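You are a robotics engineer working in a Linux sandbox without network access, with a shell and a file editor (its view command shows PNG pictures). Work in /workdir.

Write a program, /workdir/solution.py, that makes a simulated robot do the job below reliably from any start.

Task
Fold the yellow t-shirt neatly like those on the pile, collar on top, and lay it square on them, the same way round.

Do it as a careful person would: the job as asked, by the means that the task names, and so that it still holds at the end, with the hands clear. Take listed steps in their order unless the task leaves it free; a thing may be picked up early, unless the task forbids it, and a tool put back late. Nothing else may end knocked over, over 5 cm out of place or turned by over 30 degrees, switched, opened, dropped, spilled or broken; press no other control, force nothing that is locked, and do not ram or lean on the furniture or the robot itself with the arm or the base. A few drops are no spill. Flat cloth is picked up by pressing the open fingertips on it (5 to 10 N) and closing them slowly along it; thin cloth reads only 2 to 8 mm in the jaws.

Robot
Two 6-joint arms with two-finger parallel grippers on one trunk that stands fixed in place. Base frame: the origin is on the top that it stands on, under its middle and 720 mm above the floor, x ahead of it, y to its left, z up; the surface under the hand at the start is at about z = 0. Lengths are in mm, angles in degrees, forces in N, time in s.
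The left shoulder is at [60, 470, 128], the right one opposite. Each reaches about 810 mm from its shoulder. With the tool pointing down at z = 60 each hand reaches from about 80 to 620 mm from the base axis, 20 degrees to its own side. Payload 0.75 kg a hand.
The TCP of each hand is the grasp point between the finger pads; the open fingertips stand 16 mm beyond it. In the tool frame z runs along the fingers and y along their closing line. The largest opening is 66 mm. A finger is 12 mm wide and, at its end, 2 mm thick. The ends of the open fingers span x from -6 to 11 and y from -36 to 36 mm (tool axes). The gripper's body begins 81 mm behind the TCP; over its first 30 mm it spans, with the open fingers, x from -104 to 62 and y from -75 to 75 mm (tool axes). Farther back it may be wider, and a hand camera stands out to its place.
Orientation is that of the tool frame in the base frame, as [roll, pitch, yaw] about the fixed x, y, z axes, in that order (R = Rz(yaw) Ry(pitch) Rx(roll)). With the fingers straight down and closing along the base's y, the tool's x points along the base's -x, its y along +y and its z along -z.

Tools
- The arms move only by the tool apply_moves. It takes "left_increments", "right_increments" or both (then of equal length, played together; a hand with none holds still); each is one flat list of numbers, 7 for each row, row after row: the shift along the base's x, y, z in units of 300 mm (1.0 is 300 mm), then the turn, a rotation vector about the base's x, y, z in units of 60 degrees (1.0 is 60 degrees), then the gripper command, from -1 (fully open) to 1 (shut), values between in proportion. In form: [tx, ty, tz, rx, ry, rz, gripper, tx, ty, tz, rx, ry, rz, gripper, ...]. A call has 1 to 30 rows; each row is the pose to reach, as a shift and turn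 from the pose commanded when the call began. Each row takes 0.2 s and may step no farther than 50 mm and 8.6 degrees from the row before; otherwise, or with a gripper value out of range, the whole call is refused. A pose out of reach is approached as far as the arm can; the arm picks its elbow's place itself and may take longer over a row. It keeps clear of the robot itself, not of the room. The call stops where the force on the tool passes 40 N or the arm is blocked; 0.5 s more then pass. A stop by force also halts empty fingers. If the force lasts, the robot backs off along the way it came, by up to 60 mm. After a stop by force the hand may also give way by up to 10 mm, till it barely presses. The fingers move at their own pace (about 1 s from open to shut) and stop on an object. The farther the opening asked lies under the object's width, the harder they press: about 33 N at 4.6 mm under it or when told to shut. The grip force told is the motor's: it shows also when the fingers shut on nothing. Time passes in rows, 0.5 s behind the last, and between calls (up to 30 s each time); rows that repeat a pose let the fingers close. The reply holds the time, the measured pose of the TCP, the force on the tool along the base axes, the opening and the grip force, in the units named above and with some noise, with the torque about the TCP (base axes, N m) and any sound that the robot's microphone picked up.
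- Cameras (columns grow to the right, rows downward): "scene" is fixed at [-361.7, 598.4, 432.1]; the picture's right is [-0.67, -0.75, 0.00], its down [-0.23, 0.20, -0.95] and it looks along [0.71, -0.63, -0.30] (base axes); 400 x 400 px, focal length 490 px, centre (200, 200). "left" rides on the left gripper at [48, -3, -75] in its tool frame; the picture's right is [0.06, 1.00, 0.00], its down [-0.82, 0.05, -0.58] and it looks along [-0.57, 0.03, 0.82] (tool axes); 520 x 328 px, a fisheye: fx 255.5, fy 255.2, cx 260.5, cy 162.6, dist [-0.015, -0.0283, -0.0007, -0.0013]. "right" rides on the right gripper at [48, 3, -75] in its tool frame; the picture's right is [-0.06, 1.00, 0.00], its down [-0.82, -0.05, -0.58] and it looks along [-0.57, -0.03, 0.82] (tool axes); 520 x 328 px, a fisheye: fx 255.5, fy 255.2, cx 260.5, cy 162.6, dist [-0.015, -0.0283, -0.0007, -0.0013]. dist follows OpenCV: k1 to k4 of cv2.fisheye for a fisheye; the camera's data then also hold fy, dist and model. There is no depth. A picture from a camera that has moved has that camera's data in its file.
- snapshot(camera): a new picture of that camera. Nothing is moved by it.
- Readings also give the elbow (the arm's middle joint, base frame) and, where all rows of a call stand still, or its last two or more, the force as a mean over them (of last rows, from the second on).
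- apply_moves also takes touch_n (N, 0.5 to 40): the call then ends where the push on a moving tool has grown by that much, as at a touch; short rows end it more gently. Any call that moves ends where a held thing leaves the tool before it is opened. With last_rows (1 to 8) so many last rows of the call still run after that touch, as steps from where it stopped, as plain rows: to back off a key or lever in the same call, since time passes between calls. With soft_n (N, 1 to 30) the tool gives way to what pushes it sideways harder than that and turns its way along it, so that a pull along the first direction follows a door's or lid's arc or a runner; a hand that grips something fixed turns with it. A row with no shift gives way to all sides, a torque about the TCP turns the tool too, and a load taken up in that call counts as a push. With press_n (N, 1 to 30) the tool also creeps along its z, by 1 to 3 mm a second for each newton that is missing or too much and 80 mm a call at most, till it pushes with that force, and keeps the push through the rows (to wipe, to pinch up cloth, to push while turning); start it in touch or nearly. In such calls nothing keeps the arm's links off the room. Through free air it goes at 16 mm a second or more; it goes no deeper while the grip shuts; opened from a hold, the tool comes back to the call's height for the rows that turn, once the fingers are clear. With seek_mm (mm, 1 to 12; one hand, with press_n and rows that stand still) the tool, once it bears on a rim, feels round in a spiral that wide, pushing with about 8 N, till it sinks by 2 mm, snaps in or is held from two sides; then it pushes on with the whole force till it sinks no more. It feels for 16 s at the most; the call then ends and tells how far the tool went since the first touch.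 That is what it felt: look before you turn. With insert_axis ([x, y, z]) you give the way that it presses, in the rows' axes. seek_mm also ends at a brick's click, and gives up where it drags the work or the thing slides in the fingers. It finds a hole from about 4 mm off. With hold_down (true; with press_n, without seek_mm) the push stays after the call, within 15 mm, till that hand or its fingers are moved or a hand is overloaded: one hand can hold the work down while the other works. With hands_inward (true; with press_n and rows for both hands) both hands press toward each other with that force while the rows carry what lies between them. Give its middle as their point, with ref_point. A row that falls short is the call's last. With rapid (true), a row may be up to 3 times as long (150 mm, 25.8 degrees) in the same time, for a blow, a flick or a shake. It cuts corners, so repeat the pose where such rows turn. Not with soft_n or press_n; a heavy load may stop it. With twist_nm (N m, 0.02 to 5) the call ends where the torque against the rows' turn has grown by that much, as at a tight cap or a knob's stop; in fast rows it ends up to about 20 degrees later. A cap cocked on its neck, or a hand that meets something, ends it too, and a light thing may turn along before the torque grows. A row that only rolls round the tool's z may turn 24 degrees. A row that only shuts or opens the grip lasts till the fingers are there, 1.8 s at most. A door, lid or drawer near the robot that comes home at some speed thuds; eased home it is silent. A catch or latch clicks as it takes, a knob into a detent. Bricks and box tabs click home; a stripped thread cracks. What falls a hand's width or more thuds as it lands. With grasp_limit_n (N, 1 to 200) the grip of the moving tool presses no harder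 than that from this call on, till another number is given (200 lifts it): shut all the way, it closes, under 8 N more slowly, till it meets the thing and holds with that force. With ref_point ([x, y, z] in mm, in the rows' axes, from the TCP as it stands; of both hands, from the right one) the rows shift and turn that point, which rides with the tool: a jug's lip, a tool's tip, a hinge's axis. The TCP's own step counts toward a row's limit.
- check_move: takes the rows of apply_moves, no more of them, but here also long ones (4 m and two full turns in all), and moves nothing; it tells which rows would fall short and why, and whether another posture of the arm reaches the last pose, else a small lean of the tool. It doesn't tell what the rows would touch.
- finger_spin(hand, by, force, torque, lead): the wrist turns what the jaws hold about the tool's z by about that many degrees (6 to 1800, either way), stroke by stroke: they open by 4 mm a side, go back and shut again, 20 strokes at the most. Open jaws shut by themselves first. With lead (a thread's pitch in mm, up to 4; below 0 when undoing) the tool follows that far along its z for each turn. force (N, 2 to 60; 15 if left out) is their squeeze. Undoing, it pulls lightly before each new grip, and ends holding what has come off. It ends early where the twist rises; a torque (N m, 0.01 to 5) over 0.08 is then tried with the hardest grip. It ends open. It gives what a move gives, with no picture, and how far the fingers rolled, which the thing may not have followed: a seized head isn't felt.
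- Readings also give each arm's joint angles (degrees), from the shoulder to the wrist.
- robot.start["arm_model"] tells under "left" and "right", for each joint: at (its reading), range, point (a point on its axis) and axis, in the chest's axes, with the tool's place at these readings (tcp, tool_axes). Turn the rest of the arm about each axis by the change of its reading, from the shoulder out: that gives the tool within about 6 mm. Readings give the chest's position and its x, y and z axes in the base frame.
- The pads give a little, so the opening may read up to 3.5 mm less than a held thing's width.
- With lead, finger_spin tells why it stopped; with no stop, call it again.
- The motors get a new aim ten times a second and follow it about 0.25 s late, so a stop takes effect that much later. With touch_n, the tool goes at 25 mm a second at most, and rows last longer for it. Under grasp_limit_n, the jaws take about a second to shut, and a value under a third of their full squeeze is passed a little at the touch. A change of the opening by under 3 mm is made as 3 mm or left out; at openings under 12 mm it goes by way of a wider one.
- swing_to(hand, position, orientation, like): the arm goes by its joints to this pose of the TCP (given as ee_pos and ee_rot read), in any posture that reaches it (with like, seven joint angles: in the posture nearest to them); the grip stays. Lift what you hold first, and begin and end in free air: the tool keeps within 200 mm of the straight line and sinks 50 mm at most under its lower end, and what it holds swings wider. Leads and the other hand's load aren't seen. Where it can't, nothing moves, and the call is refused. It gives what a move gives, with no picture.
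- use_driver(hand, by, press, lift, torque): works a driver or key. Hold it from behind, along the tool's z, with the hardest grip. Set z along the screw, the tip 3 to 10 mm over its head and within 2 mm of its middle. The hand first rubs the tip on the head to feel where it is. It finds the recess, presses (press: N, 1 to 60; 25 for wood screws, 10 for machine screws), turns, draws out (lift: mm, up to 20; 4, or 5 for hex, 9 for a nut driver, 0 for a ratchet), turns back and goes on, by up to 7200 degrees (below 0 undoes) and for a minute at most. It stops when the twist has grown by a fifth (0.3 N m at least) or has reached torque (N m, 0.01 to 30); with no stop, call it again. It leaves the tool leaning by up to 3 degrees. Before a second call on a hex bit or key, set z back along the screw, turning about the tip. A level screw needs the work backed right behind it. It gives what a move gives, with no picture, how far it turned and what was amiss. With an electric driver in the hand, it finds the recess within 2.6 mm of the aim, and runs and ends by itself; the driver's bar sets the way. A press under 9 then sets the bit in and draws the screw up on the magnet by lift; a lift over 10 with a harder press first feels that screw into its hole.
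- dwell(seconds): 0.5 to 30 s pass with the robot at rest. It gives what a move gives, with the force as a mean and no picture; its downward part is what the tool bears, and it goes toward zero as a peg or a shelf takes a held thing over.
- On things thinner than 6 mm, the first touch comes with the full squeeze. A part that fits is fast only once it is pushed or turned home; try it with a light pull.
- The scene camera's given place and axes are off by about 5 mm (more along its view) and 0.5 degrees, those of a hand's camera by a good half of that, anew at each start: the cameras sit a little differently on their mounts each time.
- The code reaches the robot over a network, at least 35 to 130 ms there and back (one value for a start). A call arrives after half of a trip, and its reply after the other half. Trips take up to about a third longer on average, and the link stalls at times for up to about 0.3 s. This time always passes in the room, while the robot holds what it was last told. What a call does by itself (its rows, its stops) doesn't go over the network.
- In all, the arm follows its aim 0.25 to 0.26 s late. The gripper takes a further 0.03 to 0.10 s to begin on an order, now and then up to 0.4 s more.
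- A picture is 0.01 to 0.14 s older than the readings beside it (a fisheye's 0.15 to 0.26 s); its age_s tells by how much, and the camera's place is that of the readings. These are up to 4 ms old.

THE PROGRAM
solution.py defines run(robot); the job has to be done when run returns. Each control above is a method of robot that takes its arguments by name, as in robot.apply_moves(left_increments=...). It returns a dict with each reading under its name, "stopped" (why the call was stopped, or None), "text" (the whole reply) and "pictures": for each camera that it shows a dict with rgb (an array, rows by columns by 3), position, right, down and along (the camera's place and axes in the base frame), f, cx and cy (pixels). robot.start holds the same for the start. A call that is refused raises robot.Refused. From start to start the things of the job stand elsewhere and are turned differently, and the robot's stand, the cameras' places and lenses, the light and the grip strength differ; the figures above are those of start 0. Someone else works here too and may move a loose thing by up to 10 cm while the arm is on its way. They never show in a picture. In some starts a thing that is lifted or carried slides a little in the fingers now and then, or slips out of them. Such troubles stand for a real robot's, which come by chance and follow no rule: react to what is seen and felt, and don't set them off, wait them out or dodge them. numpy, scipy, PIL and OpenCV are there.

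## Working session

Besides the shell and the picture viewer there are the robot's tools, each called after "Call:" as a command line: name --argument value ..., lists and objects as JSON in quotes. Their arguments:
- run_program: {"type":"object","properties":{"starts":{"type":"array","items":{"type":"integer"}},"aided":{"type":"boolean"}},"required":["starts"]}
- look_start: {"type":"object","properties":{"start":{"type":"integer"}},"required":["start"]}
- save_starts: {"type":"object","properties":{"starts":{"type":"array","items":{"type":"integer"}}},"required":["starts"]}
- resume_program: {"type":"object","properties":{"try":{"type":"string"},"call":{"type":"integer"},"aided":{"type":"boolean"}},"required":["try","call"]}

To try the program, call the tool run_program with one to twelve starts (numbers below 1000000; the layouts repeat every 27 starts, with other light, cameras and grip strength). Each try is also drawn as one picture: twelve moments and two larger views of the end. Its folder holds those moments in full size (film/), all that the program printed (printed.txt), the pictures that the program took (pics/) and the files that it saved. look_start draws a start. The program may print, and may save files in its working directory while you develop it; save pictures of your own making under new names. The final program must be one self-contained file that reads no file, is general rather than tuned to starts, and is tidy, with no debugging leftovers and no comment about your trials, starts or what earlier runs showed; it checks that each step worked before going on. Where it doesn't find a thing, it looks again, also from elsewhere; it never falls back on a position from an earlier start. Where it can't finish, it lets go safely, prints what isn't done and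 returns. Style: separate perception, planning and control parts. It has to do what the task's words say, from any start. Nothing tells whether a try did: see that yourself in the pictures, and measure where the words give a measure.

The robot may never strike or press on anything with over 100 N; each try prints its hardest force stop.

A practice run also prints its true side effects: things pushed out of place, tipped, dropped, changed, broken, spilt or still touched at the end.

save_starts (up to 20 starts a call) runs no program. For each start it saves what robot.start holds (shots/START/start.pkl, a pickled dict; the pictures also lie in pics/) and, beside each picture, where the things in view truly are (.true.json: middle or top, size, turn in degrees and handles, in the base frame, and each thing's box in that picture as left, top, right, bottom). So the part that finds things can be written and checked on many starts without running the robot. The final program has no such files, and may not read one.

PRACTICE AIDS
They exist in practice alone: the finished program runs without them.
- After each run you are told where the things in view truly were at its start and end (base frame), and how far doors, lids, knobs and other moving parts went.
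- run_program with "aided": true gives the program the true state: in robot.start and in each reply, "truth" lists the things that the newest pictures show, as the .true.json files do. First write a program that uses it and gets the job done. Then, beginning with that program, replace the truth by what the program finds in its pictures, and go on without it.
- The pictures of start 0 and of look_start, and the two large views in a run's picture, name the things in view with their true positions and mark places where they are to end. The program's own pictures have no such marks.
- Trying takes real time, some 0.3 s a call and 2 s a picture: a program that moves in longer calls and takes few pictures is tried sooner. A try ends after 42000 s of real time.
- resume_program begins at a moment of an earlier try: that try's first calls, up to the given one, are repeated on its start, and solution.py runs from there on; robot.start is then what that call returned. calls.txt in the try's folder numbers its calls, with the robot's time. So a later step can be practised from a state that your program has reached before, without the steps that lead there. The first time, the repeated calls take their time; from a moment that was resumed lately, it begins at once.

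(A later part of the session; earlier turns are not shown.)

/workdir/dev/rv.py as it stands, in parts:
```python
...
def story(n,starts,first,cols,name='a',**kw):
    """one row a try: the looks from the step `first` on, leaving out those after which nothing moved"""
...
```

```bash
cd /workdir && cat src/e_control.py; rm -f locks/*; ls locks; cat dev/rec.py
```

```text
# ---------------------------------------------------------------------------
# Control
# ---------------------------------------------------------------------------

# Camera stations of both hands: fingertips, outward lean, spin.
LOOK = [(((420, 200, 370), 25, 160), ((420, -150, 350), 28, 160)),
        (((220, 190, 300), 15, 150), ((170, -200, 310), 15, 150)),
        (((440, 100, 360), 35, 125), ((440, -120, 370), 35, 125))]
LOOK_AGAIN = [(((330, 120, 360), 25, 160), ((330, -150, 350), 25, 160)),
              (((400, 200, 280), 0, 90), ((400, -170, 280), 0, 90)),
              (((80, 150, 220), 25, 160), ((80, -150, 230), 25, 160)),
              (((-60, 250, 220), 0, 125), ((-60, -250, 230), 0, 125))]
SURVEY = [(((420, 130, 180), 35, 90), ((420, -150, 180), 35, 90)),
          (((400, 200, 200), 0, 0), ((400, -170, 200), 0, 0)),
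          (((410, 190, 250), 10, -80), ((410, -170, 250), 10, -80))]

ROW_SHIFT, ROW_TURN, CALL_ROWS = 46.0, 8.0, 30
HOLDING_WIDTH = 1.0


def tcp(links):
    return links.tip - TCP_TO_TIP * links.tool[..., 2]


def subdivided(rows, parts):
    steps = np.arange((len(rows) - 1) * parts + 1) / parts
    return np.stack([np.interp(steps, np.arange(len(rows)), column) for column in rows.T], -1)


def press_depth(hand, point):
    """How far to aim under the cloth for a push of some 8 N: the arm is softer the farther it reaches."""
    return np.clip(length(point[:2] - SHOULDER[hand][:2]) / 100.0, 2.5, 7.0)


class Hands:
    """Moves both arms along joint paths, pinches and releases, and takes pictures."""

    def __init__(self, robot, room):
        self.robot, self.room, self.reading = robot, room, robot.start
        self.arms = {hand: Arm(hand) for hand in HANDS}
        self.planner = Planner(self.arms, room)
        self.aims = {hand: self.joints(hand) for hand in HANDS}
        self.openings = dict.fromkeys(HANDS, FULL_OPENING)
        self.adrift = set(HANDS)
        self.fingers = {}

    def joints(self, hand):
        mirror = -SIDE[hand]
        return np.delete(self.reading[hand + "_joint angles"], 2) * [mirror, 1, 1, mirror, 1, mirror]

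    def tip(self, hand):
        return self.arms[hand].links(self.joints(hand)).tip

    def holding(self, hand):
        return self.reading[hand + "_grip_width"] > HOLDING_WIDTH

    def play(self, rows):
        """Send rows of joint angles, in as many calls as they need."""
        while len(next(iter(rows.values()))):
            increments = {}
            for hand, joints in rows.items():
                origin, links = forward(hand, self.aims[hand]), forward(hand, joints[:CALL_ROWS])
                grip = np.full(len(links.tip), 1.0 - 2.0 * self.openings[hand] / FULL_OPENING)
                increments[hand] = np.c_[(tcp(links) - tcp(origin)) / 300.0,
                                         rotation_between(origin.tool, links.tool) / 60.0, grip]
            turned = np.max([length(values[:, 3:6]) for values in increments.values()], 0) * 60.0
            count = np.argmax(np.r_[turned, 180.0] > 170.0)
            self.reading = self.robot.apply_moves(**{hand + "_increments": values[:count].ravel().tolist()
                                                     for hand, values in increments.items()})
            if self.reading["stopped"] or "out of reach" in self.reading["text"]:
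                self.aims.update({hand: self.joints(hand) for hand in rows})
                self.adrift.update(rows)
                raise Setback(self.reading["stopped"] or "a hand fell short of its path")
            self.aims.update({hand: joints[count - 1] for hand, joints in rows.items()})
            rows = {hand: joints[count:] for hand, joints in rows.items()}

    def follow(self, paths, paces=ROW_SHIFT, wait_before=0, wait_after=0):
        """Go from the present aims along joint paths of equal length."""
        paths = {hand: subdivided(np.vstack([self.aims[hand], joints]), 4) for hand, joints in paths.items()}
        paces, needs = np.repeat(paces, 4) if np.ndim(paces) else paces, []
        for hand, joints in paths.items():
            links = forward(hand, joints)
            needs += [length(np.diff(tcp(links), axis=0)) / np.minimum(paces, ROW_SHIFT),
                      length(rotation_between(links.tool[:-1], links.tool[1:])) / ROW_TURN]
        clock = np.r_[0.0, np.cumsum(np.max(needs, 0) + 1e-6)]
        ticks = np.linspace(0.0, clock[-1], int(np.ceil(clock[-1])) + 1)[1:]
        ticks = np.r_[[0.0] * wait_before, ticks, [clock[-1]] * wait_after]
        self.play({hand: np.stack([np.interp(ticks, clock, column) for column in joints.T], -1)
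                   for hand, joints in paths.items()})

    def travel(self, goals, descents=None):
        """Go through free air with open hands and come to rest; a hand without a goal is parked."""
        goals = {hand: goals[hand] if hand in goals else self.planner.parked(hand) for hand in HANDS}
        ends = {**goals, **(descents or {})}
        self.openings = dict.fromkeys(HANDS, FULL_OPENING)
        self.follow({hand: np.vstack([joints, np.linspace(goals[hand], ends[hand], 5)])
                     for hand, joints in self.planner.route(self.aims, goals).items()}, wait_after=3)

    def bend_elbows(self):
        """Get a stretched arm to bend the usual way: with the wrist at its limit it cannot bend the other."""
        for hand in HANDS:
            joints = self.aims[hand].copy()
            if joints[2] < 20.0:
                joints[2], joints[4] = max(joints[2], 11.2), 126.0
                self.follow({hand: np.linspace(joints, joints + [0, -15, 30, 0, 0, 0], 10)}, 20.0)

    def anchor(self):
        """Tell the robot the aims outright, where its own may have come to differ from them."""
        for hand in sorted(self.adrift):
            links = forward(hand, self.aims[hand])
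            angles = Rotation.from_matrix(links.tool).as_euler("xyz", degrees=True)
            self.reading = self.robot.swing_to(hand=hand, position=tcp(links).tolist(), orientation=angles.tolist(),
                                               like=list(self.reading[hand + "_joint angles"]))
        self.adrift.clear()

    def view(self, hand):
        return View(self.arms[hand], self.robot.snapshot(camera=hand)["pictures"][hand], self.joints(hand))

    def views(self, stations):
        views = []
        for station in stations:
            self.travel({hand: self.arms[hand].joints(*view_pose(hand, *pose)) for hand, pose in zip(HANDS, station)})
            views += [self.view(hand) for hand in HANDS]
        for view in views:
            self.fingers[view.arm.hand] = self.fingers.get(view.arm.hand, True) & ~view.open
        self.anchor()
        return views

    def pinch(self, plan, outline):
        """Look closely, press the open fingertips on the cloth and shut them. Returns the corrections."""
        grips = plan.grips
        poses = {hand: (at_height(grips[hand].point, path.tips[0, 2]), path.tools[0])
                 for hand, path in plan.paths.items()}
        hovers = {hand: self.arms[hand].joints(tip + HOVER * UP, tool) for hand, (tip, tool) in poses.items()}
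        self.travel({hand: joints - [0, 8, 0, 0, 0, 0] for hand, joints in hovers.items()}, hovers)
        shifts, lags, goals, depths = {}, {}, {}, {}
        for hand, (tip, _) in poses.items():
            shifts[hand] = at_height(outline.shift_in(self.view(hand), self.fingers[hand], grips[hand]), 0.0)
            lags[hand], depths[hand] = self.tip(hand) - (tip + HOVER * UP), press_depth(hand, tip)
            goals[hand] = tip + shifts[hand] - lags[hand] - depths[hand] * UP
        self.openings.update(dict.fromkeys(poses, PINCH_OPENING))
        heights, paces = np.array([25.0, 12.0, 0.0]), np.array([25.0, 13.0, 12.0])
        for _ in range(5):
            self.follow({hand: self.arms[hand].joints(goals[hand] + heights[:, None] * UP, tool)
                         for hand, (_, tool) in poses.items()}, paces)
            held_up = {hand: (self.tip(hand) - goals[hand] - lags[hand])[2] for hand in poses}
            if all(held_up[hand] > 0.55 * depths[hand] for hand in poses):
                break
            for hand in poses:
                goals[hand] = goals[hand] - (depths[hand] - held_up[hand]) * UP
            heights, paces = np.zeros(1), 12.0
        self.openings.update(dict.fromkeys(poses, 0.0))
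        shares = np.array([[0.35], [0.7], [1.0]])[-3 if any(grip.sweep for grip in grips.values()) else -1:]
        self.play({hand: self.arms[hand].joints(goals[hand] + shares * (plan.paths[hand].tips[0] - tip), tool)
                   for hand, (tip, tool) in poses.items()})
        if len(shares) > 1:
            self.play({hand: self.aims[hand][None] for hand in poses})
        if not all(self.holding(hand) for hand in poses):
            raise Setback("the fingers caught no cloth")
        return shifts

    def carry(self, plan, outline):
        """Pinch the cloth, take it along the planned paths, and let go before their last leg."""
        shifts = self.pinch(plan, outline)
        paths = {hand: self.arms[hand].joints(path.tips + shifts[hand], path.tools)
                 for hand, path in plan.paths.items()}
        for first, last in zip(plan.rests, plan.rests[1:]):
            releasing = last == plan.rests[-1]
            if releasing:
                self.openings.update(dict.fromkeys(paths, PINCH_OPENING))
            self.follow({hand: joints[first + 1:last + 1] for hand, joints in paths.items()},
                        plan.paces[first:last], wait_before=int(releasing))
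            if not releasing and not all(self.holding(hand) for hand in paths):
                raise Setback("the cloth slipped out of the fingers")

    def upright(self, hand, height):
        """Joint angles that put the hand at a height over its spot, as upright as it can stand there."""
        links = self.arms[hand].links(self.aims[hand])
        tip = at_height(links.tip[:2], height + self.room.surface(links.tip[:2], 40.0))
        toward = outward(hand, tip)
        tools = tool_axes(toward - self.aims[hand][5], np.arange(0.0, 101.0, 5.0)[:, None] * unit(toward))
        usable = self.planner.feasible(hand, tip, tools)
        return self.arms[hand].joints(tip, tools[usable.argmax()]) if usable.any() else self.aims[hand]

    def let_go(self):
        """Put down whatever the hands hold and lift them clear."""
        shut = [hand for hand in HANDS if self.openings[hand] == 0.0]
        high = [hand for hand in shut if self.holding(hand) and self.tip(hand)[2] > 90.0]
        if high:
            self.follow({hand: np.linspace(self.aims[hand], self.upright(hand, 70.0), 20) for hand in high})
        self.openings.update(dict.fromkeys(shut, PINCH_OPENING))
        self.follow({hand: self.aims[hand] - np.linspace(0.0, 8.0 * (self.tip(hand)[2] < 150.0), 5)[:, None]
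                     * [0, 1, 0, 0, 0, 0] for hand in HANDS}, wait_before=1)

"""practice-only recorder: wraps the robot, logs calls, pictures and truth"""
import pickle,time,json,builtins,numpy as np
np.set_printoptions(precision=1,suppress=True,linewidth=200)
def log(*a):
    with open('log.txt','a') as f: builtins.print(*a,file=f)
def dump(x):
    with open('rec.pkl','ab') as f: pickle.dump(x,f)
def load(run):
    L=[]
    with open(run+'/rec.pkl','rb') as f:
        while True:
            try: L.append(pickle.load(f))
            except EOFError: return L
def layout(robot):
    p=np.array(robot.start['left_ee_pos']+robot.start['right_ee_pos'])
    P=[pickle.load(open(f'/workdir/shots/{i}/start.pkl','rb')) for i in range(27)]
    return int(np.argmin([np.abs(np.array(s['left_ee_pos']+s['right_ee_pos'])-p).sum() for s in P]))
class Rec:
    def __init__(s,robot):
        s.r=robot; s.start=robot.start; s.Refused=robot.Refused; s.n=0; s.t0=time.time(); s.Y=None; s.tag=''; s.shut=False
    def note(s,name,a,r):
        s.n+=1
        for t in r.get('truth') or []:
            if t['name'][0]=='y': s.Y=t
        dump(dict(kind='call',n=s.n,name=name,args=a,tag=s.tag,reply={k:v for k,v in r.items() if k!='pictures' or name=='snapshot'}))
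    def __getattr__(s,name):
        def f(**a):
            t=time.time(); r=getattr(s.r,name)(**a); s.note(name,a,r)
            if name=='apply_moves':
                H=[h for h in('left','right') if h+'_increments' in a]
                g=[a[h+'_increments'][-1] for h in H]
                if max(g)>-.99 or r['stopped'] or 'reach' in r['text']:
                    log(f"  [{s.n}] t={r['time_s']} real {time.time()-t:.0f}",*[f"{h[0]} {np.array(r[h+'_ee_pos'])} F{np.array(r[h+'_wrist_force'])} w{r[h+'_grip_width']}" for h in H],r['stopped'] or '',*[f'{k}:{v}' for k,v in r.items() if 'reach' in k or 'sound' in k])
                shut=max(g)>.99
                if shut or s.shut:
                    s.snapshot(camera='scene')
                    if s.tag not in('drag','lay_by_ends'):
                        for h in H: s.snapshot(camera=h)
                s.shut=shut
            return r
        return f
```

Call:
run_program --starts '[0,1,2,3,4,5,6,10,15,17,21,22]' --aided true

```text
start 0: the program ran to its end; ended at 387 s after 299 calls; force stops 0; side effects: none; picture: runs/020_start0/film.png
truly, at the start (base frame, mm): yellow t-shirt middle [143.0, 121.0, 22.0], its own corners (two of the hem, then the upper outer ends) [[96.0, 91.0, 3.0], [146.0, 127.0, 2.0], [184.0, 64.0, 1.0], [84.0, 229.0, 1.0]], the middle of its top edge [184.0, 162.0, 2.0], 22% lying open; folded t-shirt middle [153.0, -220.0, 31.0], turned -62.0 degrees; folded t-shirt middle [155.0, -232.0, 10.0], turned -65.0 degrees
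truly, at the end (base frame, mm): yellow t-shirt middle [128.0, -237.0, 56.0], its own corners (two of the hem, then the upper outer ends) [[132.0, -177.0, 44.0], [165.0, -281.0, 43.0], [195.0, -197.0, 49.0], [219.0, -262.0, 50.0]], the middle of its top edge [253.0, -177.0, 18.0], 29% lying open; folded t-shirt middle [120.0, -242.0, 31.0], turned -63.0 degrees; folded t-shirt middle [146.0, -238.0, 10.0], turned -65.0 degrees

start 1: the program ran to its end; ended at 462 s after 301 calls; force stops 0; side effects: none; picture: runs/020_start1/film.png
truly, at the start (base frame, mm): yellow t-shirt middle [163.0, 173.0, 22.0], its own corners (two of the hem, then the upper outer ends) [[120.0, 137.0, 3.0], [166.0, 179.0, 2.0], [211.0, 121.0, 1.0], [92.0, 273.0, 2.0]], the middle of its top edge [199.0, 218.0, 2.0], 22% lying open; folded t-shirt middle [124.0, -203.0, 31.0], turned -59.0 degrees; folded t-shirt middle [127.0, -214.0, 10.0], turned -62.0 degrees
truly, at the end (base frame, mm): yellow t-shirt middle [443.0, -108.0, 15.0], its own corners (two of the hem, then the upper outer ends) [[509.0, -174.0, 37.0], [432.0, -213.0, 7.0], [439.0, -116.0, 5.0], [440.0, -139.0, 20.0]], the middle of its top edge [478.0, -160.0, 39.0], 25% lying open
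truly, parts that move: spice box lid flap turns from 90 (shut) to 0 (open) degrees: 0 at the start, 0 to 0 on the way, 0 at the end; spice box lid turns from 90 (shut) to 0 (open) degrees: 0 at the start, 0 to 0 on the way, 0 at the end; spice box left lid wing turns from 90 (shut) to 0 (open) degrees: 0 at the start, 0 to 0 on the way, 0 at the end; spice box back wall turns from 90 (shut) to 0 (open) degrees: -0 at the start, -0 to -0 on the way, -0 at the end; spice box left back ear turns from 90 (shut) to 0 (open) degrees: 0 at the start, 0 to 0 on the way, 0 at the end

start 2: the program ran to its end; ended at 332 s after 273 calls; force stops 0; side effects: none; picture: runs/020_start2/film.png
truly, at the start (base frame, mm): yellow t-shirt middle [189.0, 171.0, 22.0], its own corners (two of the hem, then the upper outer ends) [[139.0, 146.0, 3.0], [193.0, 177.0, 2.0], [224.0, 110.0, 1.0], [141.0, 284.0, 1.0]], the middle of its top edge [234.0, 207.0, 2.0], 22% lying open; folded t-shirt middle [171.0, -217.0, 31.0], turned -104.0 degrees; folded t-shirt middle [167.0, -226.0, 10.0], turned -106.0 degrees
truly, at the end (base frame, mm): yellow t-shirt middle [152.0, -232.0, 50.0], its own corners (two of the hem, then the upper outer ends) [[187.0, -153.0, 56.0], [171.0, -298.0, 47.0], [218.0, -269.0, 35.0], [223.0, -233.0, 44.0]], the middle of its top edge [263.0, -293.0, 2.0], 32% lying open; folded t-shirt middle [104.0, -206.0, 31.0], turned -98.0 degrees; folded t-shirt middle [102.0, -221.0, 10.0], turned -100.0 degrees

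start 3: the program ran to its end; ended at 431 s after 289 calls; force stops 0; side effects: none; picture: runs/020_start3/film.png
truly, at the start (base frame, mm): yellow t-shirt middle [204.0, 82.0, 22.0], its own corners (two of the hem, then the upper outer ends) [[154.0, 58.0, 3.0], [208.0, 88.0, 2.0], [238.0, 20.0, 1.0], [158.0, 196.0, 1.0]], the middle of its top edge [249.0, 117.0, 2.0], 22% lying open; folded t-shirt middle [142.0, -238.0, 31.0], turned -72.0 degrees; folded t-shirt middle [145.0, -242.0, 10.0], turned -75.0 degrees
truly, at the end (base frame, mm): yellow t-shirt middle [450.0, -72.0, 18.0], its own corners (two of the hem, then the upper outer ends) [[498.0, -163.0, 11.0], [474.0, -177.0, 4.0], [442.0, -30.0, 18.0], [432.0, -121.0, 23.0]], the middle of its top edge [472.0, -125.0, 33.0], 23% lying open

start 4: the program ran to its end; ended at 384 s after 308 calls; force stops 0; side effects: none; picture: runs/020_start4/film.png
truly, at the start (base frame, mm): yellow t-shirt middle [167.0, -18.0, 22.0], its own corners (two of the hem, then the upper outer ends) [[121.0, -49.0, 3.0], [171.0, -11.0, 2.0], [210.0, -74.0, 1.0], [105.0, 88.0, 2.0]], the middle of its top edge [207.0, 24.0, 2.0], 22% lying open; folded t-shirt middle [136.0, -240.0, 31.0], turned -89.0 degrees; folded t-shirt middle [135.0, -249.0, 10.0], turned -91.0 degrees
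truly, at the end (base frame, mm): yellow t-shirt middle [118.0, -252.0, 54.0], its own corners (two of the hem, then the upper outer ends) [[102.0, -231.0, 61.0], [153.0, -342.0, 20.0], [186.0, -290.0, 43.0], [192.0, -238.0, 49.0]], the middle of its top edge [241.0, -255.0, 3.0], 30% lying open; folded t-shirt middle [103.0, -242.0, 31.0], turned -84.0 degrees; folded t-shirt middle [105.0, -247.0, 10.0], turned -87.0 degrees

start 5: the program ran to its end; ended at 218 s after 166 calls; force stops 0; side effects: child tee is still touched; picture: runs/020_start5/film.png
truly, at the start (base frame, mm): yellow t-shirt middle [55.0, 201.0, 22.0], its own corners (two of the hem, then the upper outer ends) [[0.0, 188.0, 3.0], [60.0, 205.0, 2.0], [75.0, 133.0, 1.0], [34.0, 322.0, 2.0]], the middle of its top edge [107.0, 226.0, 2.0], 22% lying open
truly, at the end (base frame, mm): yellow t-shirt middle [48.0, 231.0, 20.0], its own corners (two of the hem, then the upper outer ends) [[-11.0, 210.0, 1.0], [56.0, 225.0, 1.0], [70.0, 138.0, 1.0], [26.0, 367.0, 15.0]], the middle of its top edge [101.0, 248.0, 3.0], 25% lying open; folded t-shirt middle [52.0, -181.0, 31.0], turned -104.0 degrees; folded t-shirt middle [48.0, -191.0, 10.0], turned -106.0 degrees

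start 6: the program ran to its end; ended at 328 s after 299 calls; force stops 0; side effects: none; picture: runs/020_start6/film.png
truly, at the start (base frame, mm): yellow t-shirt middle [152.0, 171.0, 22.0], its own corners (two of the hem, then the upper outer ends) [[103.0, 145.0, 3.0], [156.0, 177.0, 2.0], [188.0, 110.0, 1.0], [103.0, 284.0, 2.0]], the middle of its top edge [197.0, 208.0, 2.0], 22% lying open; folded t-shirt middle [144.0, -160.0, 31.0], turned -93.0 degrees; folded t-shirt middle [142.0, -171.0, 10.0], turned -96.0 degrees
truly, at the end (base frame, mm): yellow t-shirt middle [140.0, -168.0, 51.0], its own corners (two of the hem, then the upper outer ends) [[238.0, -139.0, 12.0], [235.0, -227.0, 15.0], [161.0, -191.0, 47.0], [197.0, -165.0, 60.0]], the middle of its top edge [234.0, -182.0, 40.0], 28% lying open; folded t-shirt middle [102.0, -160.0, 31.0], turned -96.0 degrees; folded t-shirt middle [100.0, -174.0, 10.0], turned -99.0 degrees
truly, parts that move: spice box left lid wing turns from 90 (shut) to 0 (open) degrees: 0 at the start, 0 to 0 on the way, 0 at the end; spice box left back ear turns from 90 (shut) to 0 (open) degrees: 0 at the start, 0 to 0 on the way, 0 at the end; spice box left side turns from 90 (shut) to 0 (open) degrees: -0 at the start, -0 to -0 on the way, -0 at the end

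start 10: the program ran to its end; ended at 334 s after 264 calls; force stops 0; side effects: none; picture: runs/020_start10/film.png
truly, at the start (base frame, mm): yellow t-shirt middle [192.0, 25.0, 22.0], its own corners (two of the hem, then the upper outer ends) [[137.0, 24.0, 3.0], [199.0, 29.0, 2.0], [198.0, -45.0, 1.0], [199.0, 148.0, 2.0]], the middle of its top edge [249.0, 39.0, 2.0], 22% lying open; folded t-shirt middle [78.0, -207.0, 31.0], turned -73.0 degrees
truly, at the end (base frame, mm): yellow t-shirt middle [91.0, -195.0, 49.0], its own corners (two of the hem, then the upper outer ends) [[102.0, -139.0, 43.0], [105.0, -307.0, 46.0], [165.0, -179.0, 10.0], [145.0, -138.0, 1.0]], the middle of its top edge [193.0, -111.0, 9.0], 31% lying open; folded t-shirt middle [55.0, -219.0, 31.0], turned -73.0 degrees; folded t-shirt middle [57.0, -223.0, 10.0], turned -75.0 degrees

start 15: the program ran to its end; ended at 354 s after 319 calls; force stops 0; side effects: none; picture: runs/020_start15/film.png
truly, at the start (base frame, mm): yellow t-shirt middle [131.0, 149.0, 22.0], its own corners (two of the hem, then the upper outer ends) [[76.0, 139.0, 3.0], [137.0, 153.0, 2.0], [148.0, 80.0, 1.0], [117.0, 271.0, 2.0]], the middle of its top edge [184.0, 171.0, 2.0], 22% lying open; folded t-shirt middle [180.0, -246.0, 31.0], turned -101.0 degrees; folded t-shirt middle [177.0, -257.0, 10.0], turned -104.0 degrees
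truly, at the end (base frame, mm): yellow t-shirt middle [164.0, -242.0, 50.0], its own corners (two of the hem, then the upper outer ends) [[314.0, -168.0, 29.0], [238.0, -379.0, 24.0], [194.0, -296.0, 46.0], [251.0, -181.0, 55.0]], the middle of its top edge [240.0, -256.0, 51.0], 35% lying open; folded t-shirt middle [164.0, -229.0, 31.0], turned -97.0 degrees; folded t-shirt middle [161.0, -244.0, 10.0], turned -101.0 degrees
truly, parts that move: spice box lid flap turns from 90 (shut) to 0 (open) degrees: 0 at the start, 0 to 0 on the way, 0 at the end; spice box lid turns from 90 (shut) to 0 (open) degrees: 0 at the start, 0 to 0 on the way, 0 at the end; spice box left lid wing turns from 90 (shut) to 0 (open) degrees: 0 at the start, 0 to 0 on the way, 0 at the end; spice box back wall turns from 90 (shut) to 0 (open) degrees: -0 at the start, -0 to -0 on the way, -0 at the end

start 17: the program ran to its end; ended at 361 s after 289 calls; force stops 0; side effects: none; picture: runs/020_start17/film.png
truly, at the start (base frame, mm): yellow t-shirt middle [133.0, 101.0, 22.0], its own corners (two of the hem, then the upper outer ends) [[80.0, 84.0, 3.0], [138.0, 106.0, 2.0], [158.0, 35.0, 1.0], [105.0, 221.0, 2.0]], the middle of its top edge [184.0, 129.0, 2.0], 22% lying open; folded t-shirt middle [59.0, -225.0, 31.0], turned -95.0 degrees
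truly, at the end (base frame, mm): yellow t-shirt middle [50.0, -223.0, 51.0], its own corners (two of the hem, then the upper outer ends) [[169.0, -175.0, 8.0], [184.0, -298.0, 15.0], [69.0, -242.0, 49.0], [94.0, -246.0, 54.0]], the middle of its top edge [114.0, -229.0, 48.0], 30% lying open; folded t-shirt middle [32.0, -220.0, 31.0], turned -88.0 degrees; folded t-shirt middle [32.0, -228.0, 10.0], turned -91.0 degrees
truly, parts that move: spice box lid flap turns from 90 (shut) to 0 (open) degrees: 0 at the start, 0 to 0 on the way, 0 at the end; spice box lid turns from 90 (shut) to 0 (open) degrees: 0 at the start, 0 to 0 on the way, 0 at the end; spice box left lid wing turns from 90 (shut) to 0 (open) degrees: 0 at the start, 0 to 0 on the way, 0 at the end; spice box back wall turns from 90 (shut) to 0 (open) degrees: -0 at the start, -0 to -0 on the way, -0 at the end; spice box left back ear turns from 90 (shut) to 0 (open) degrees: 0 at the start, 0 to 0 on the way, 0 at the end; spice box left side turns from 90 (shut) to 0 (open) degrees: -0 at the start, -0 to -0 on the way, -0 at the end

start 21: the program ran to its end; ended at 338 s after 282 calls; force stops 0; side effects: child tee is still touched; picture: runs/020_start21/film.png
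truly, at the start (base frame, mm): yellow t-shirt middle [47.0, 195.0, 22.0], its own corners (two of the hem, then the upper outer ends) [[-3.0, 171.0, 3.0], [51.0, 201.0, 2.0], [81.0, 133.0, 1.0], [1.0, 309.0, 2.0]], the middle of its top edge [92.0, 231.0, 2.0], 22% lying open; folded t-shirt middle [53.0, -247.0, 31.0], turned -97.0 degrees
truly, at the end (base frame, mm): yellow t-shirt middle [42.0, -243.0, 48.0], its own corners (two of the hem, then the upper outer ends) [[164.0, -133.0, 16.0], [138.0, -353.0, 15.0], [68.0, -309.0, 46.0], [140.0, -144.0, 24.0]], the middle of its top edge [114.0, -271.0, 49.0], 34% lying open; folded t-shirt middle [12.0, -238.0, 31.0], turned -91.0 degrees; folded t-shirt middle [11.0, -249.0, 10.0], turned -94.0 degrees
truly, parts that move: spice box lid flap turns from 90 (shut) to 0 (open) degrees: 0 at the start, 0 to 0 on the way, 0 at the end; spice box lid turns from 90 (shut) to 0 (open) degrees: 0 at the start, 0 to 0 on the way, 0 at the end; spice box left lid wing turns from 90 (shut) to 0 (open) degrees: 0 at the start, 0 to 0 on the way, 0 at the end; spice box back wall turns from 90 (shut) to 0 (open) degrees: -0 at the start, -0 to -0 on the way, -0 at the end; spice box left back ear turns from 90 (shut) to 0 (open) degrees: 0 at the start, 0 to 0 on the way, 0 at the end; spice box left side turns from 90 (shut) to 0 (open) degrees: -0 at the start, -0 to -0 on the way, -0 at the end

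start 22: the program ran to its end; ended at 426 s after 306 calls; force stops 0; side effects: none; picture: runs/020_start22/film.png
truly, at the start (base frame, mm): yellow t-shirt middle [108.0, 158.0, 22.0], its own corners (two of the hem, then the upper outer ends) [[61.0, 128.0, 3.0], [111.0, 164.0, 2.0], [149.0, 101.0, 1.0], [49.0, 266.0, 1.0]], the middle of its top edge [149.0, 199.0, 2.0], 22% lying open; folded t-shirt middle [70.0, -258.0, 31.0], turned -99.0 degrees; folded t-shirt middle [67.0, -271.0, 10.0], turned -101.0 degrees
truly, at the end (base frame, mm): yellow t-shirt middle [451.0, -95.0, 16.0], its own corners (two of the hem, then the upper outer ends) [[483.0, -194.0, 8.0], [456.0, -218.0, 16.0], [454.0, -62.0, 10.0], [396.0, -128.0, 25.0]], the middle of its top edge [478.0, -156.0, 34.0], 25% lying open
truly, parts that move: spice box lid flap turns from 90 (shut) to 0 (open) degrees: 0 at the start, 0 to 0 on the way, 0 at the end; spice box lid turns from 90 (shut) to 0 (open) degrees: 0 at the start, 0 to 0 on the way, 0 at the end; spice box left lid wing turns from 90 (shut) to 0 (open) degrees: 0 at the start, 0 to 0 on the way, 0 at the end; spice box back wall turns from 90 (shut) to 0 (open) degrees: -0 at the start, -0 to -0 on the way, -0 at the end
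```

```bash
cd /workdir && for s in 0 1 2 3 4 5 6 10 15 17 21 22; do echo "== $s"; grep -E "STEP|VARIANT|SETBACK|REQUIRE|strip|packet|on the pile|Error|^pile| fold " runs/020_start$s/log.txt | cut -c1-150 | sed 's/np.True_/T/g; s/np.False_/F/g; s/ call.*real / @/' | tr '\n' ';' | cut -c1-1300; echo; done; cat dev/rv.py
```

```text
== 0
pile [ 153.4 -215.8   27.6  180.4  219.8] 38.0 placement (array([376.,  84.]), np.float64(117.5));STEP drag @234;STEP lay_by_ends @939;STEP lay_by_hem @1452;VARIANT flip (90.0, 30.0);STEP fold_side @2125;VARIANT side (135.0, 0.0); fold [-2.  86.2] (T, T) shape [382.2  84.2] 116.6 [] 7.1;STEP fold_side @2495; fold [182.   98.2] (T, T) shape [391.4  81.1] 115.7 [-0.3 68.5] 5.2;STEP fold_half @3015;VARIANT half ('hem', 0.0); strip [384.8  64.4 115.6 163.8 415.5];STEP lay_on_pile @3502;VARIANT drag 50.0; packet [326.7 182.7 119.3 167.5 238.4];on the pile: [ 8.9 -7.1] [ -7.4 185.4 262.5   2.4] {'name': 'yellow t-shirt', 'centre': [128.0, -237.0, 56.0], 'corners': [[268.0, -286.0, 25.0], [228;

== 1
pile [ 116.4 -201.2   31.9  179.8  220.1] 38.0 placement (array([376.,  84.]), np.float64(117.5));STEP drag @237;STEP lay_by_ends @894;STEP lay_by_hem @1544;VARIANT flip (135.0, 30.0);STEP fold_side @2180;VARIANT side (135.0, 30.0); fold [-2.  85.9] (T, T) shape [386.2  87.8] 115.6 [] 4.9;STEP fold_side @2681; fold [182.  96.] (T, T) shape [392.6  65.8] 108.1 [-1.7 75.8] 3.6;STEP fold_half @3039;VARIANT half ('collar', 0.0); strip [389.9  55.4 104.7 190.4 432.4];STEP lay_on_pile @3617;VARIANT drag 75.0; packet [ 436.1 -113.3  285.6  199.5  210.9];SETBACK the hands cannot reach the shirt as it lies;STEP lay_on_pile @3706; packet [ 436.1 -113.1  285.9  198.4  210.6];SETBACK the hands cannot reach the shirt as it lies;STEP lay_on_pile @3790; packet [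 437.2 -113.1  285.4  200.6  210. ];SETBACK the hands cannot reach the shirt as it lies;STEP lay_on_pile @3876; packet [ 437.  -112.8  285.5  200.5  209.5];SETBACK the hands cannot reach the shirt as it lies;STEP lay_on_pile @3963; packet [ 435.8 -113.2  285.8  199.3  210.4];SETBACK the hands cannot reach the shirt as it lies;STEP lay_on_pile @4050; packet [ 436.5 -112.9  285.8  198.8  210. ];SETBACK the hands cannot reach the shirt as it lies;

== 2
pile [ 169.5 -217.8  -12.8  179.9  219.7] 38.0 placement (array([384.,  76.]), np.float64(120.0));STEP drag @223;STEP lay_by_ends @805;STEP lay_by_hem @1476;VARIANT flip (135.0, 30.0);STEP fold_side @2084;VARIANT side (180.0, 30.0); fold [-2. 86.] (T, T) shape [396.2  60.3] 117.1 [] 4.5;STEP fold_side @2432; fold [182.   88.5] (T, T) shape [397.3  57.2] 115.6 [-4.7 83.4] 3.9;STEP fold_half @2877;VARIANT half ('hem', 0.0); strip [395.4  51.1 114.5 191.7 430.2];STEP lay_on_pile @3283;VARIANT drag 75.0; packet [332.4 184.4 114.4 193.9 234.3];on the pile: [19.2 -3.5] [-15.1 210.5 236.8   1.6] {'name': 'yellow t-shirt', 'centre': [152.0, -232.0, 50.0], 'corners': [[288.0, -197.0, 1.0], [100.;

== 3
pile [ 142.9 -234.8   17.4  178.8  219.2] 38.0 placement (array([376.,  84.]), np.float64(117.5));STEP drag @225;STEP lay_by_ends @836;STEP lay_by_hem @1470;VARIANT flip (135.0, 0.0);STEP fold_side @2154;VARIANT side (180.0, 0.0); fold [-2.  85.4] (T, T) shape [375.3  83.7] 115.6 [] 5.8;STEP fold_side @2584; fold [182.   97.4] (T, T) shape [388.5  85. ] 113.7 [-0.9 62.2] 2.9;STEP fold_half @2919;VARIANT half ('collar', 30.0); strip [376.8  77.7 114.4 160.9 424.4];STEP lay_on_pile @3614;VARIANT drag 50.0; packet [454.3 -83.9 287.2 167.3 206.3];SETBACK the hands cannot reach the shirt as it lies;STEP lay_on_pile @3684; packet [454.3 -84.4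 286.8 165.5 206.9];SETBACK the hands cannot reach the shirt as it lies;STEP lay_on_pile @3752; packet [454.6 -84.  287.1 166.4 205.8];SETBACK the hands cannot reach the shirt as it lies;STEP lay_on_pile @3824; packet [454.5 -84.2 286.3 164.8 207.2];SETBACK the hands cannot reach the shirt as it lies;STEP lay_on_pile @3895; packet [454.1 -84.2 286.3 165.2 206.1];SETBACK the hands cannot reach the shirt as it lies;STEP lay_on_pile @3970; packet [454.2 -84.7 286.4 165.3 207.1];SETBACK the hands cannot reach the shirt as it lies;

== 4
pile [ 137.7 -236.3    1.5  179.6  217.4] 38.0 placement (array([376.,  84.]), np.float64(117.5));STEP drag @247;STEP lay_by_ends @990;STEP lay_by_hem @1569;VARIANT flip (90.0, 30.0);STEP fold_side @2287;VARIANT side (135.0, 30.0); fold [-2.  85.8] (T, T) shape [397.2  80.5] 112.9 [] 8.9;STEP fold_side @2680; fold [182.   97.6] (T, T) shape [402.   64.6] 108.8 [-0.2 74. ] 5.9;STEP fold_side @3200; fold [182.   97.8] (F, T) shape [415.6  65.1] 112.7 [ -5.2  70.4 176.4 105.8] 4.4;STEP fold_half @3637;VARIANT half ('hem', 0.0); strip [402.2  51.1 108.1 190.9 433.7];STEP lay_on_pile @4060;VARIANT drag 50.0; packet [350.8 192.  107.8 185.6 227.8];

== 5
pile [  53.8 -174.   -13.3  181.6  219.9] 38.0 placement (array([360.,  60.]), np.float64(110.0));STEP drag @227;SETBACK a hand fell short of its path;STEP drag @533;SETBACK a hand fell short of its path;STEP drag @1639;SETBACK a hand fell short of its path;STEP drag @2607;SETBACK a hand fell short of its path;

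== 6
pile [ 135.6 -157.5    0.   180.   221.3] 38.0 placement (array([376.,  84.]), np.float64(117.5));STEP drag @222;STEP lay_by_ends @912;STEP lay_by_hem @1487;VARIANT flip (135.0, 0.0);STEP fold_side @2058;VARIANT side (180.0, 0.0); fold [-2. 86.] (T, T) shape [378.6  81.8] 116.0 [] 5.3;STEP fold_side @2517; fold [182.  98.] (T, T) shape [380.8  76.2] 113.9 [-2.5 73.9] 3.7;STEP fold_half @2847;VARIANT half ('collar', 0.0); strip [368.6  64.4 115.9 174.  436.9];STEP lay_on_pile @3624;VARIANT drag 75.0; packet [426.1 -86.7 297.1 174.7 211.8];on the pile: [ 3.8 -5.8] [ -6.8 220.6 206.    4.4] {'name': 'yellow t-shirt', 'centre': [140.0, -168.0, 51.0], 'corners': [[250.0, -84.0, 16.0], [57.0;

== 10
pile [  81.9 -207.3   17.8  180.7  220.8] 38.0 placement (array([376.,  84.]), np.float64(117.5));STEP drag @190;STEP lay_by_ends @738;STEP lay_by_hem @1173;VARIANT flip (135.0, 0.0);STEP fold_side @1719;VARIANT side (135.0, 0.0); fold [-2.  86.3] (T, T) shape [376.1  87.6] 114.1 [] 4.5;STEP fold_side @2281; fold [182.   97.8] (T, T) shape [382.   89.9] 115.9 [-3.9 74.8] 2.6;STEP fold_half @2652;VARIANT half ('hem', 0.0); strip [376.8  80.4 113.7 173.2 434. ];REQUIRE the shirt is not folded in half;STEP lay_on_pile @3061;VARIANT drag 50.0; packet [325.  169.1 112.5 202.9 270.6];on the pile: [1.8 7.3] [ 18.5 207.4 262.3   0.7] {'name': 'yellow t-shirt', 'centre': [91.0, -195.0, 49.0], 'corners': [[222.0, -250.0, 10.0], [142.0,;

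== 15
pile [ 176.7 -249.2  -10.3  180.9  222. ] 38.0 placement (array([384.,  68.]), np.float64(122.5));STEP drag @235;STEP lay_by_ends @805;STEP lay_by_hem @1394;VARIANT flip (135.0, 30.0);STEP fold_side @1930;VARIANT side (135.0, 30.0); fold [-2.  86.4] (T, T) shape [376.7  53.3] 122.7 [] 4.2;STEP fold_side @2324; fold [182.   93.3] (T, T) shape [381.   52.4] 123.5 [-6.4 79.6] 3.3;STEP fold_half @2664;VARIANT half ('collar', 0.0); strip [378.1  47.5 120.2 200.4 430.7];SETBACK the fingers caught no cloth;STEP fold_half @2907; strip [379.1  46.8 118.2 194.3 424.5];STEP lay_on_pile @3437;VARIANT drag 50.0; packet [ 478.1 -135.2  293.1  199.1  224.8];on the pile: [-18.3  -5.6] [ -5.3 252.1 231.8   1.3] {'name': 'yellow t-shirt', 'centre': [164.0, -242.0, 50.0], 'corners': [[311.0, -157.0, 27.0], [8;

== 17
pile [  61.9 -221.1   -3.   180.5  219.4] 38.0 placement (array([376.,  84.]), np.float64(117.5));STEP drag @242;STEP lay_by_ends @1010;STEP lay_by_hem @1637;VARIANT flip (135.0, 30.0);STEP fold_side @2314;VARIANT side (180.0, 0.0); fold [-2.  86.2] (T, T) shape [374.1  69.4] 117.3 [] 4.2;STEP fold_side @2676; fold [182.   98.2] (T, T) shape [378.9  69.7] 116.9 [-2.5 71. ] 3.2;STEP fold_half @3080;VARIANT half ('collar', 30.0); strip [372.3  59.2 114.9 166.6 439.4];STEP lay_on_pile @3713;VARIANT drag 50.0; packet [ 449.4 -101.9  301.3  174.3  235.4];on the pile: [4.8 1.1] [  9.2 212.5 219.9   4.9] {'name': 'yellow t-shirt', 'centre': [50.0, -223.0, 51.0], 'corners': [[181.0, -307.0, 13.0], [172.0,;

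== 21
pile [  54.7 -250.1   -7.2  181.2  219.4] 38.0 placement (array([360.,  60.]), np.float64(110.0));STEP drag @231;STEP lay_by_ends @902;STEP lay_by_hem @1513;VARIANT flip (90.0, 30.0);STEP fold_side @2187;VARIANT side (180.0, 30.0); fold [-2.  86.6] (T, T) shape [366.   64.4] 107.2 [] 6.0;STEP fold_side @2501; fold [182.   94.5] (T, T) shape [373.5  57.6] 105.5 [-3.2 78.7] 5.6;STEP fold_half @2845;VARIANT half ('collar', 30.0); strip [362.2  52.6 104.  193.4 418.3];STEP lay_on_pile @3508;VARIANT drag 75.0; packet [ 415.2 -116.9  275.2  198.9  210.5];on the pile: [ 35.7 -10.1] [ 89.8 202.7 363.5   0.1] {'name': 'yellow t-shirt', 'centre': [42.0, -243.0, 48.0], 'corners': [[164.0, -133.0, 16.0], [-3;

== 22
pile [  73.4 -259.    -6.8  178.6  218.5] 41.0 placement (array([376.,  84.]), np.float64(117.5));STEP drag @217;STEP lay_by_ends @972;STEP lay_by_hem @1566;VARIANT flip (135.0, 0.0);STEP fold_side @2165;VARIANT side (135.0, 0.0); fold [-2.  85.3] (T, T) shape [377.7  82.2] 114.0 [] 3.1;STEP fold_side @2636; fold [182.   97.3] (T, T) shape [385.   84.1] 115.5 [-3.5 66.9] 2.3;STEP fold_half @3112;VARIANT half ('collar', 0.0); strip [376.6  74.6 116.8 154.8 432. ];STEP lay_on_pile @3755;VARIANT drag 75.0; packet [ 462.7 -101.9  292.7  163.9  224.5];SETBACK the fingers caught no cloth;STEP lay_on_pile @4088; packet [ 457.9 -111.3  291.6  156.6  226.8];SETBACK the hands cannot reach the shirt as it lies;STEP lay_on_pile @4163; packet [ 457.8 -110.8  291.5  156.9  226.9];SETBACK the hands cannot reach the shirt as it lies;STEP lay_on_pile @4239; packet [ 457.9 -111.1  291.7  156.7  227.6];SETBACK the hands cannot reach the shirt as it lies;STEP lay_on_pile @4310; packet [ 457.7 -110.9  291.7  156.5  227. ];SETBACK the hands cannot reach the shirt as it lies;STEP lay_on_pile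 @4385; packet [ 457.8 -110.9  291.3  157.   227.4];SETBACK the hands cannot reach the shirt as it lies;

"""viewer for recorded runs"""
import sys,glob; sys.path.insert(0,'/workdir/dev')
from core import *
import rec
from cam import tile,save
from t1 import jr
def looks(run):
    """list of (look record, views, tag of the step before, tag of the step after, plan after)"""
    L=rec.load(run); out=[]; snaps=[]; read=None; tag='start'
    for e in L:
        if e['kind']=='call':
            if e['name']=='snapshot':
                c=e['args']['camera']
                if c!='scene': snaps.append((c,e['reply']['pictures'][c],read))
            else: read=e['reply']
        elif e['kind']=='look':
            out.append(dict(e,snaps=snaps[-e['nviews']:],before=tag,plans=[]))
        elif e['kind']=='plan':
            tag=e['tag']
            if out: out[-1]['plans'].append(e)
    return out
def views(k):
    if 'V' not in k:
        arms={h:Arm(h) for h in HANDS}
        for h in HANDS: arms[h].errors=k['errors'][h]
        k['V']=[View(arms[c],p,jr(c,r)) for c,p,r in k['snaps']]
        for v,p in zip(k['V'],k['play']): v.play=p
    return k['V']
class Top:
    def __init__(s,V,h=3,x=(80,680),y=(-250,430),res=2.,power=2):
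        s.x,s.y,s.res=x,y,res
        X,Y=np.meshgrid(np.arange(x[1],x[0],-res),np.arange(y[1],y[0],-res),indexing='ij'); P=at_height(np.stack([X,Y],-1),h); acc=0;tot=0
        for v in V:
            rgb,o=v.sample(P,v.picture['rgb'],v.open); w=(v.weight(P)**power*(o>.99))[...,None]; acc=acc+rgb*w; tot=tot+w
        s.im=np.ascontiguousarray((acc/(tot+1e-30)).astype(np.uint8))
    def px(s,p): return (int(round((s.y[1]-p[1])/s.res)),int(round((s.x[1]-p[0])/s.res)))
    def truth(s,T):
        for p,t in zip(T['own_corners']+[T['neck']],'0123n'):
            cv2.circle(s.im,s.px(p),2,(255,0,255)); cv2.putText(s.im,t,s.px(np.array(p[:2])-[0,6]),0,.4,(0,0,255))
    def text(s,t): cv2.putText(s.im,t,(3,12),0,.4,(255,255,255))
    def plan(s,e):
        for h,(tips,tools) in e['paths'].items():
            a=tips[0,:2]; y=tools[0][:2,1]; cv2.line(s.im,s.px(a-23*y),s.px(a+23*y),(255,0,0) if h=='left' else (0,0,255),1)
    def poly(s,P,col=(255,255,255),closed=True): cv2.polylines(s.im,[np.array([s.px(p) for p in P])],closed,col)
def scenes(run,lo=0,hi=999):
    return [(e['n'],e['tag'],e['reply']['pictures']['scene']['rgb']) for e in rec.load(run) if e['kind']=='call' and e['name']=='snapshot' and e['args']['camera']=='scene' and lo<=e['n']<=hi]
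def runs(n): return sorted(glob.glob(f'/workdir/runs/{n:03d}_*'),key=lambda r:int(r.split('start')[1]))
def sheet(n,sel,cols,name='a',starts=None,**kw):
    ims=[]
    for r in runs(n):
        if starts and int(r.split('start')[1]) not in starts: continue
        for i,k in enumerate(looks(r)):
            if sel(i,k):
                t=Top(views(k),k['height'],**kw)
                if k['truth']: t.truth(k['truth'])
                t.text(f"{r.split('start')[1]}#{i} {k['before']}")
                for e in k['plans']: t.plan(e)
                ims.append(t.im)
    save(tile(ims,cols),name); return len(ims)
def hovers(run):
    """(plan, hand, view, truth, look) of the close looks"""
    L=rec.load(run); out=[]; plan=None; left=[]; K=iter(looks(run))
    for e in L:
        if e['kind']=='look': k=next(K)
        elif e['kind']=='plan': plan=e; left=list(e['paths'])
        elif e['kind']=='call':
            if e['name']!='snapshot':
                read=e['reply']
                if any(v[-1]>.99 for n,v in e['args'].items() if 'increments' in n): left=[]
            elif e['args']['camera'] in left:
                h=e['args']['camera']; a=Arm(h); a.errors=k['errors'][h]; left.remove(h)
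                out.append((plan,h,View(a,e['reply']['pictures'][h],jr(h,read)),k['truth'],k))
    return out
def story(n,starts,first,cols,name='a',**kw):
    """one row a try: the looks from the step `first` on, leaving out those after which nothing moved"""
    ims=[]
    for r in runs(n):
        s=int(r.split('start')[1])
        if s not in starts: continue
        K=looks(r); i0=[i for i,k in enumerate(K) if k['before']==first][-1]; row=[]
        for i in range(i0,len(K)):
            k=K[i]
            if i+1<len(K) and k['truth'] and np.abs(np.subtract(k['truth']['own_corners'],K[i+1]['truth']['own_corners'])).max()<3: continue
            t=Top(views(k),k['height'],**kw)
            if k['truth']: t.truth(k['truth'])
            t.text(f"{s}#{i} {k['before']}")
            for e in k['plans']: t.plan(e)
            row.append(t.im)
        ims+=(row+[row[0]*0]*cols)[:cols]
    save(tile(ims,cols),name)
```

```bash
cd /workdir/dev && python3 -c "
from rv import *
story(20,[0,1,2,3],'lay_by_hem',5,'a',x=(-80,680),y=(-400,380),res=2.2)
story(20,[4,6,10,15],'lay_by_hem',5,'b',x=(-80,680),y=(-400,380),res=2.2)
story(20,[17,21,22],'lay_by_hem',5,'c',x=(-80,680),y=(-400,380),res=2.2)
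"
```

```text
(no output)
```

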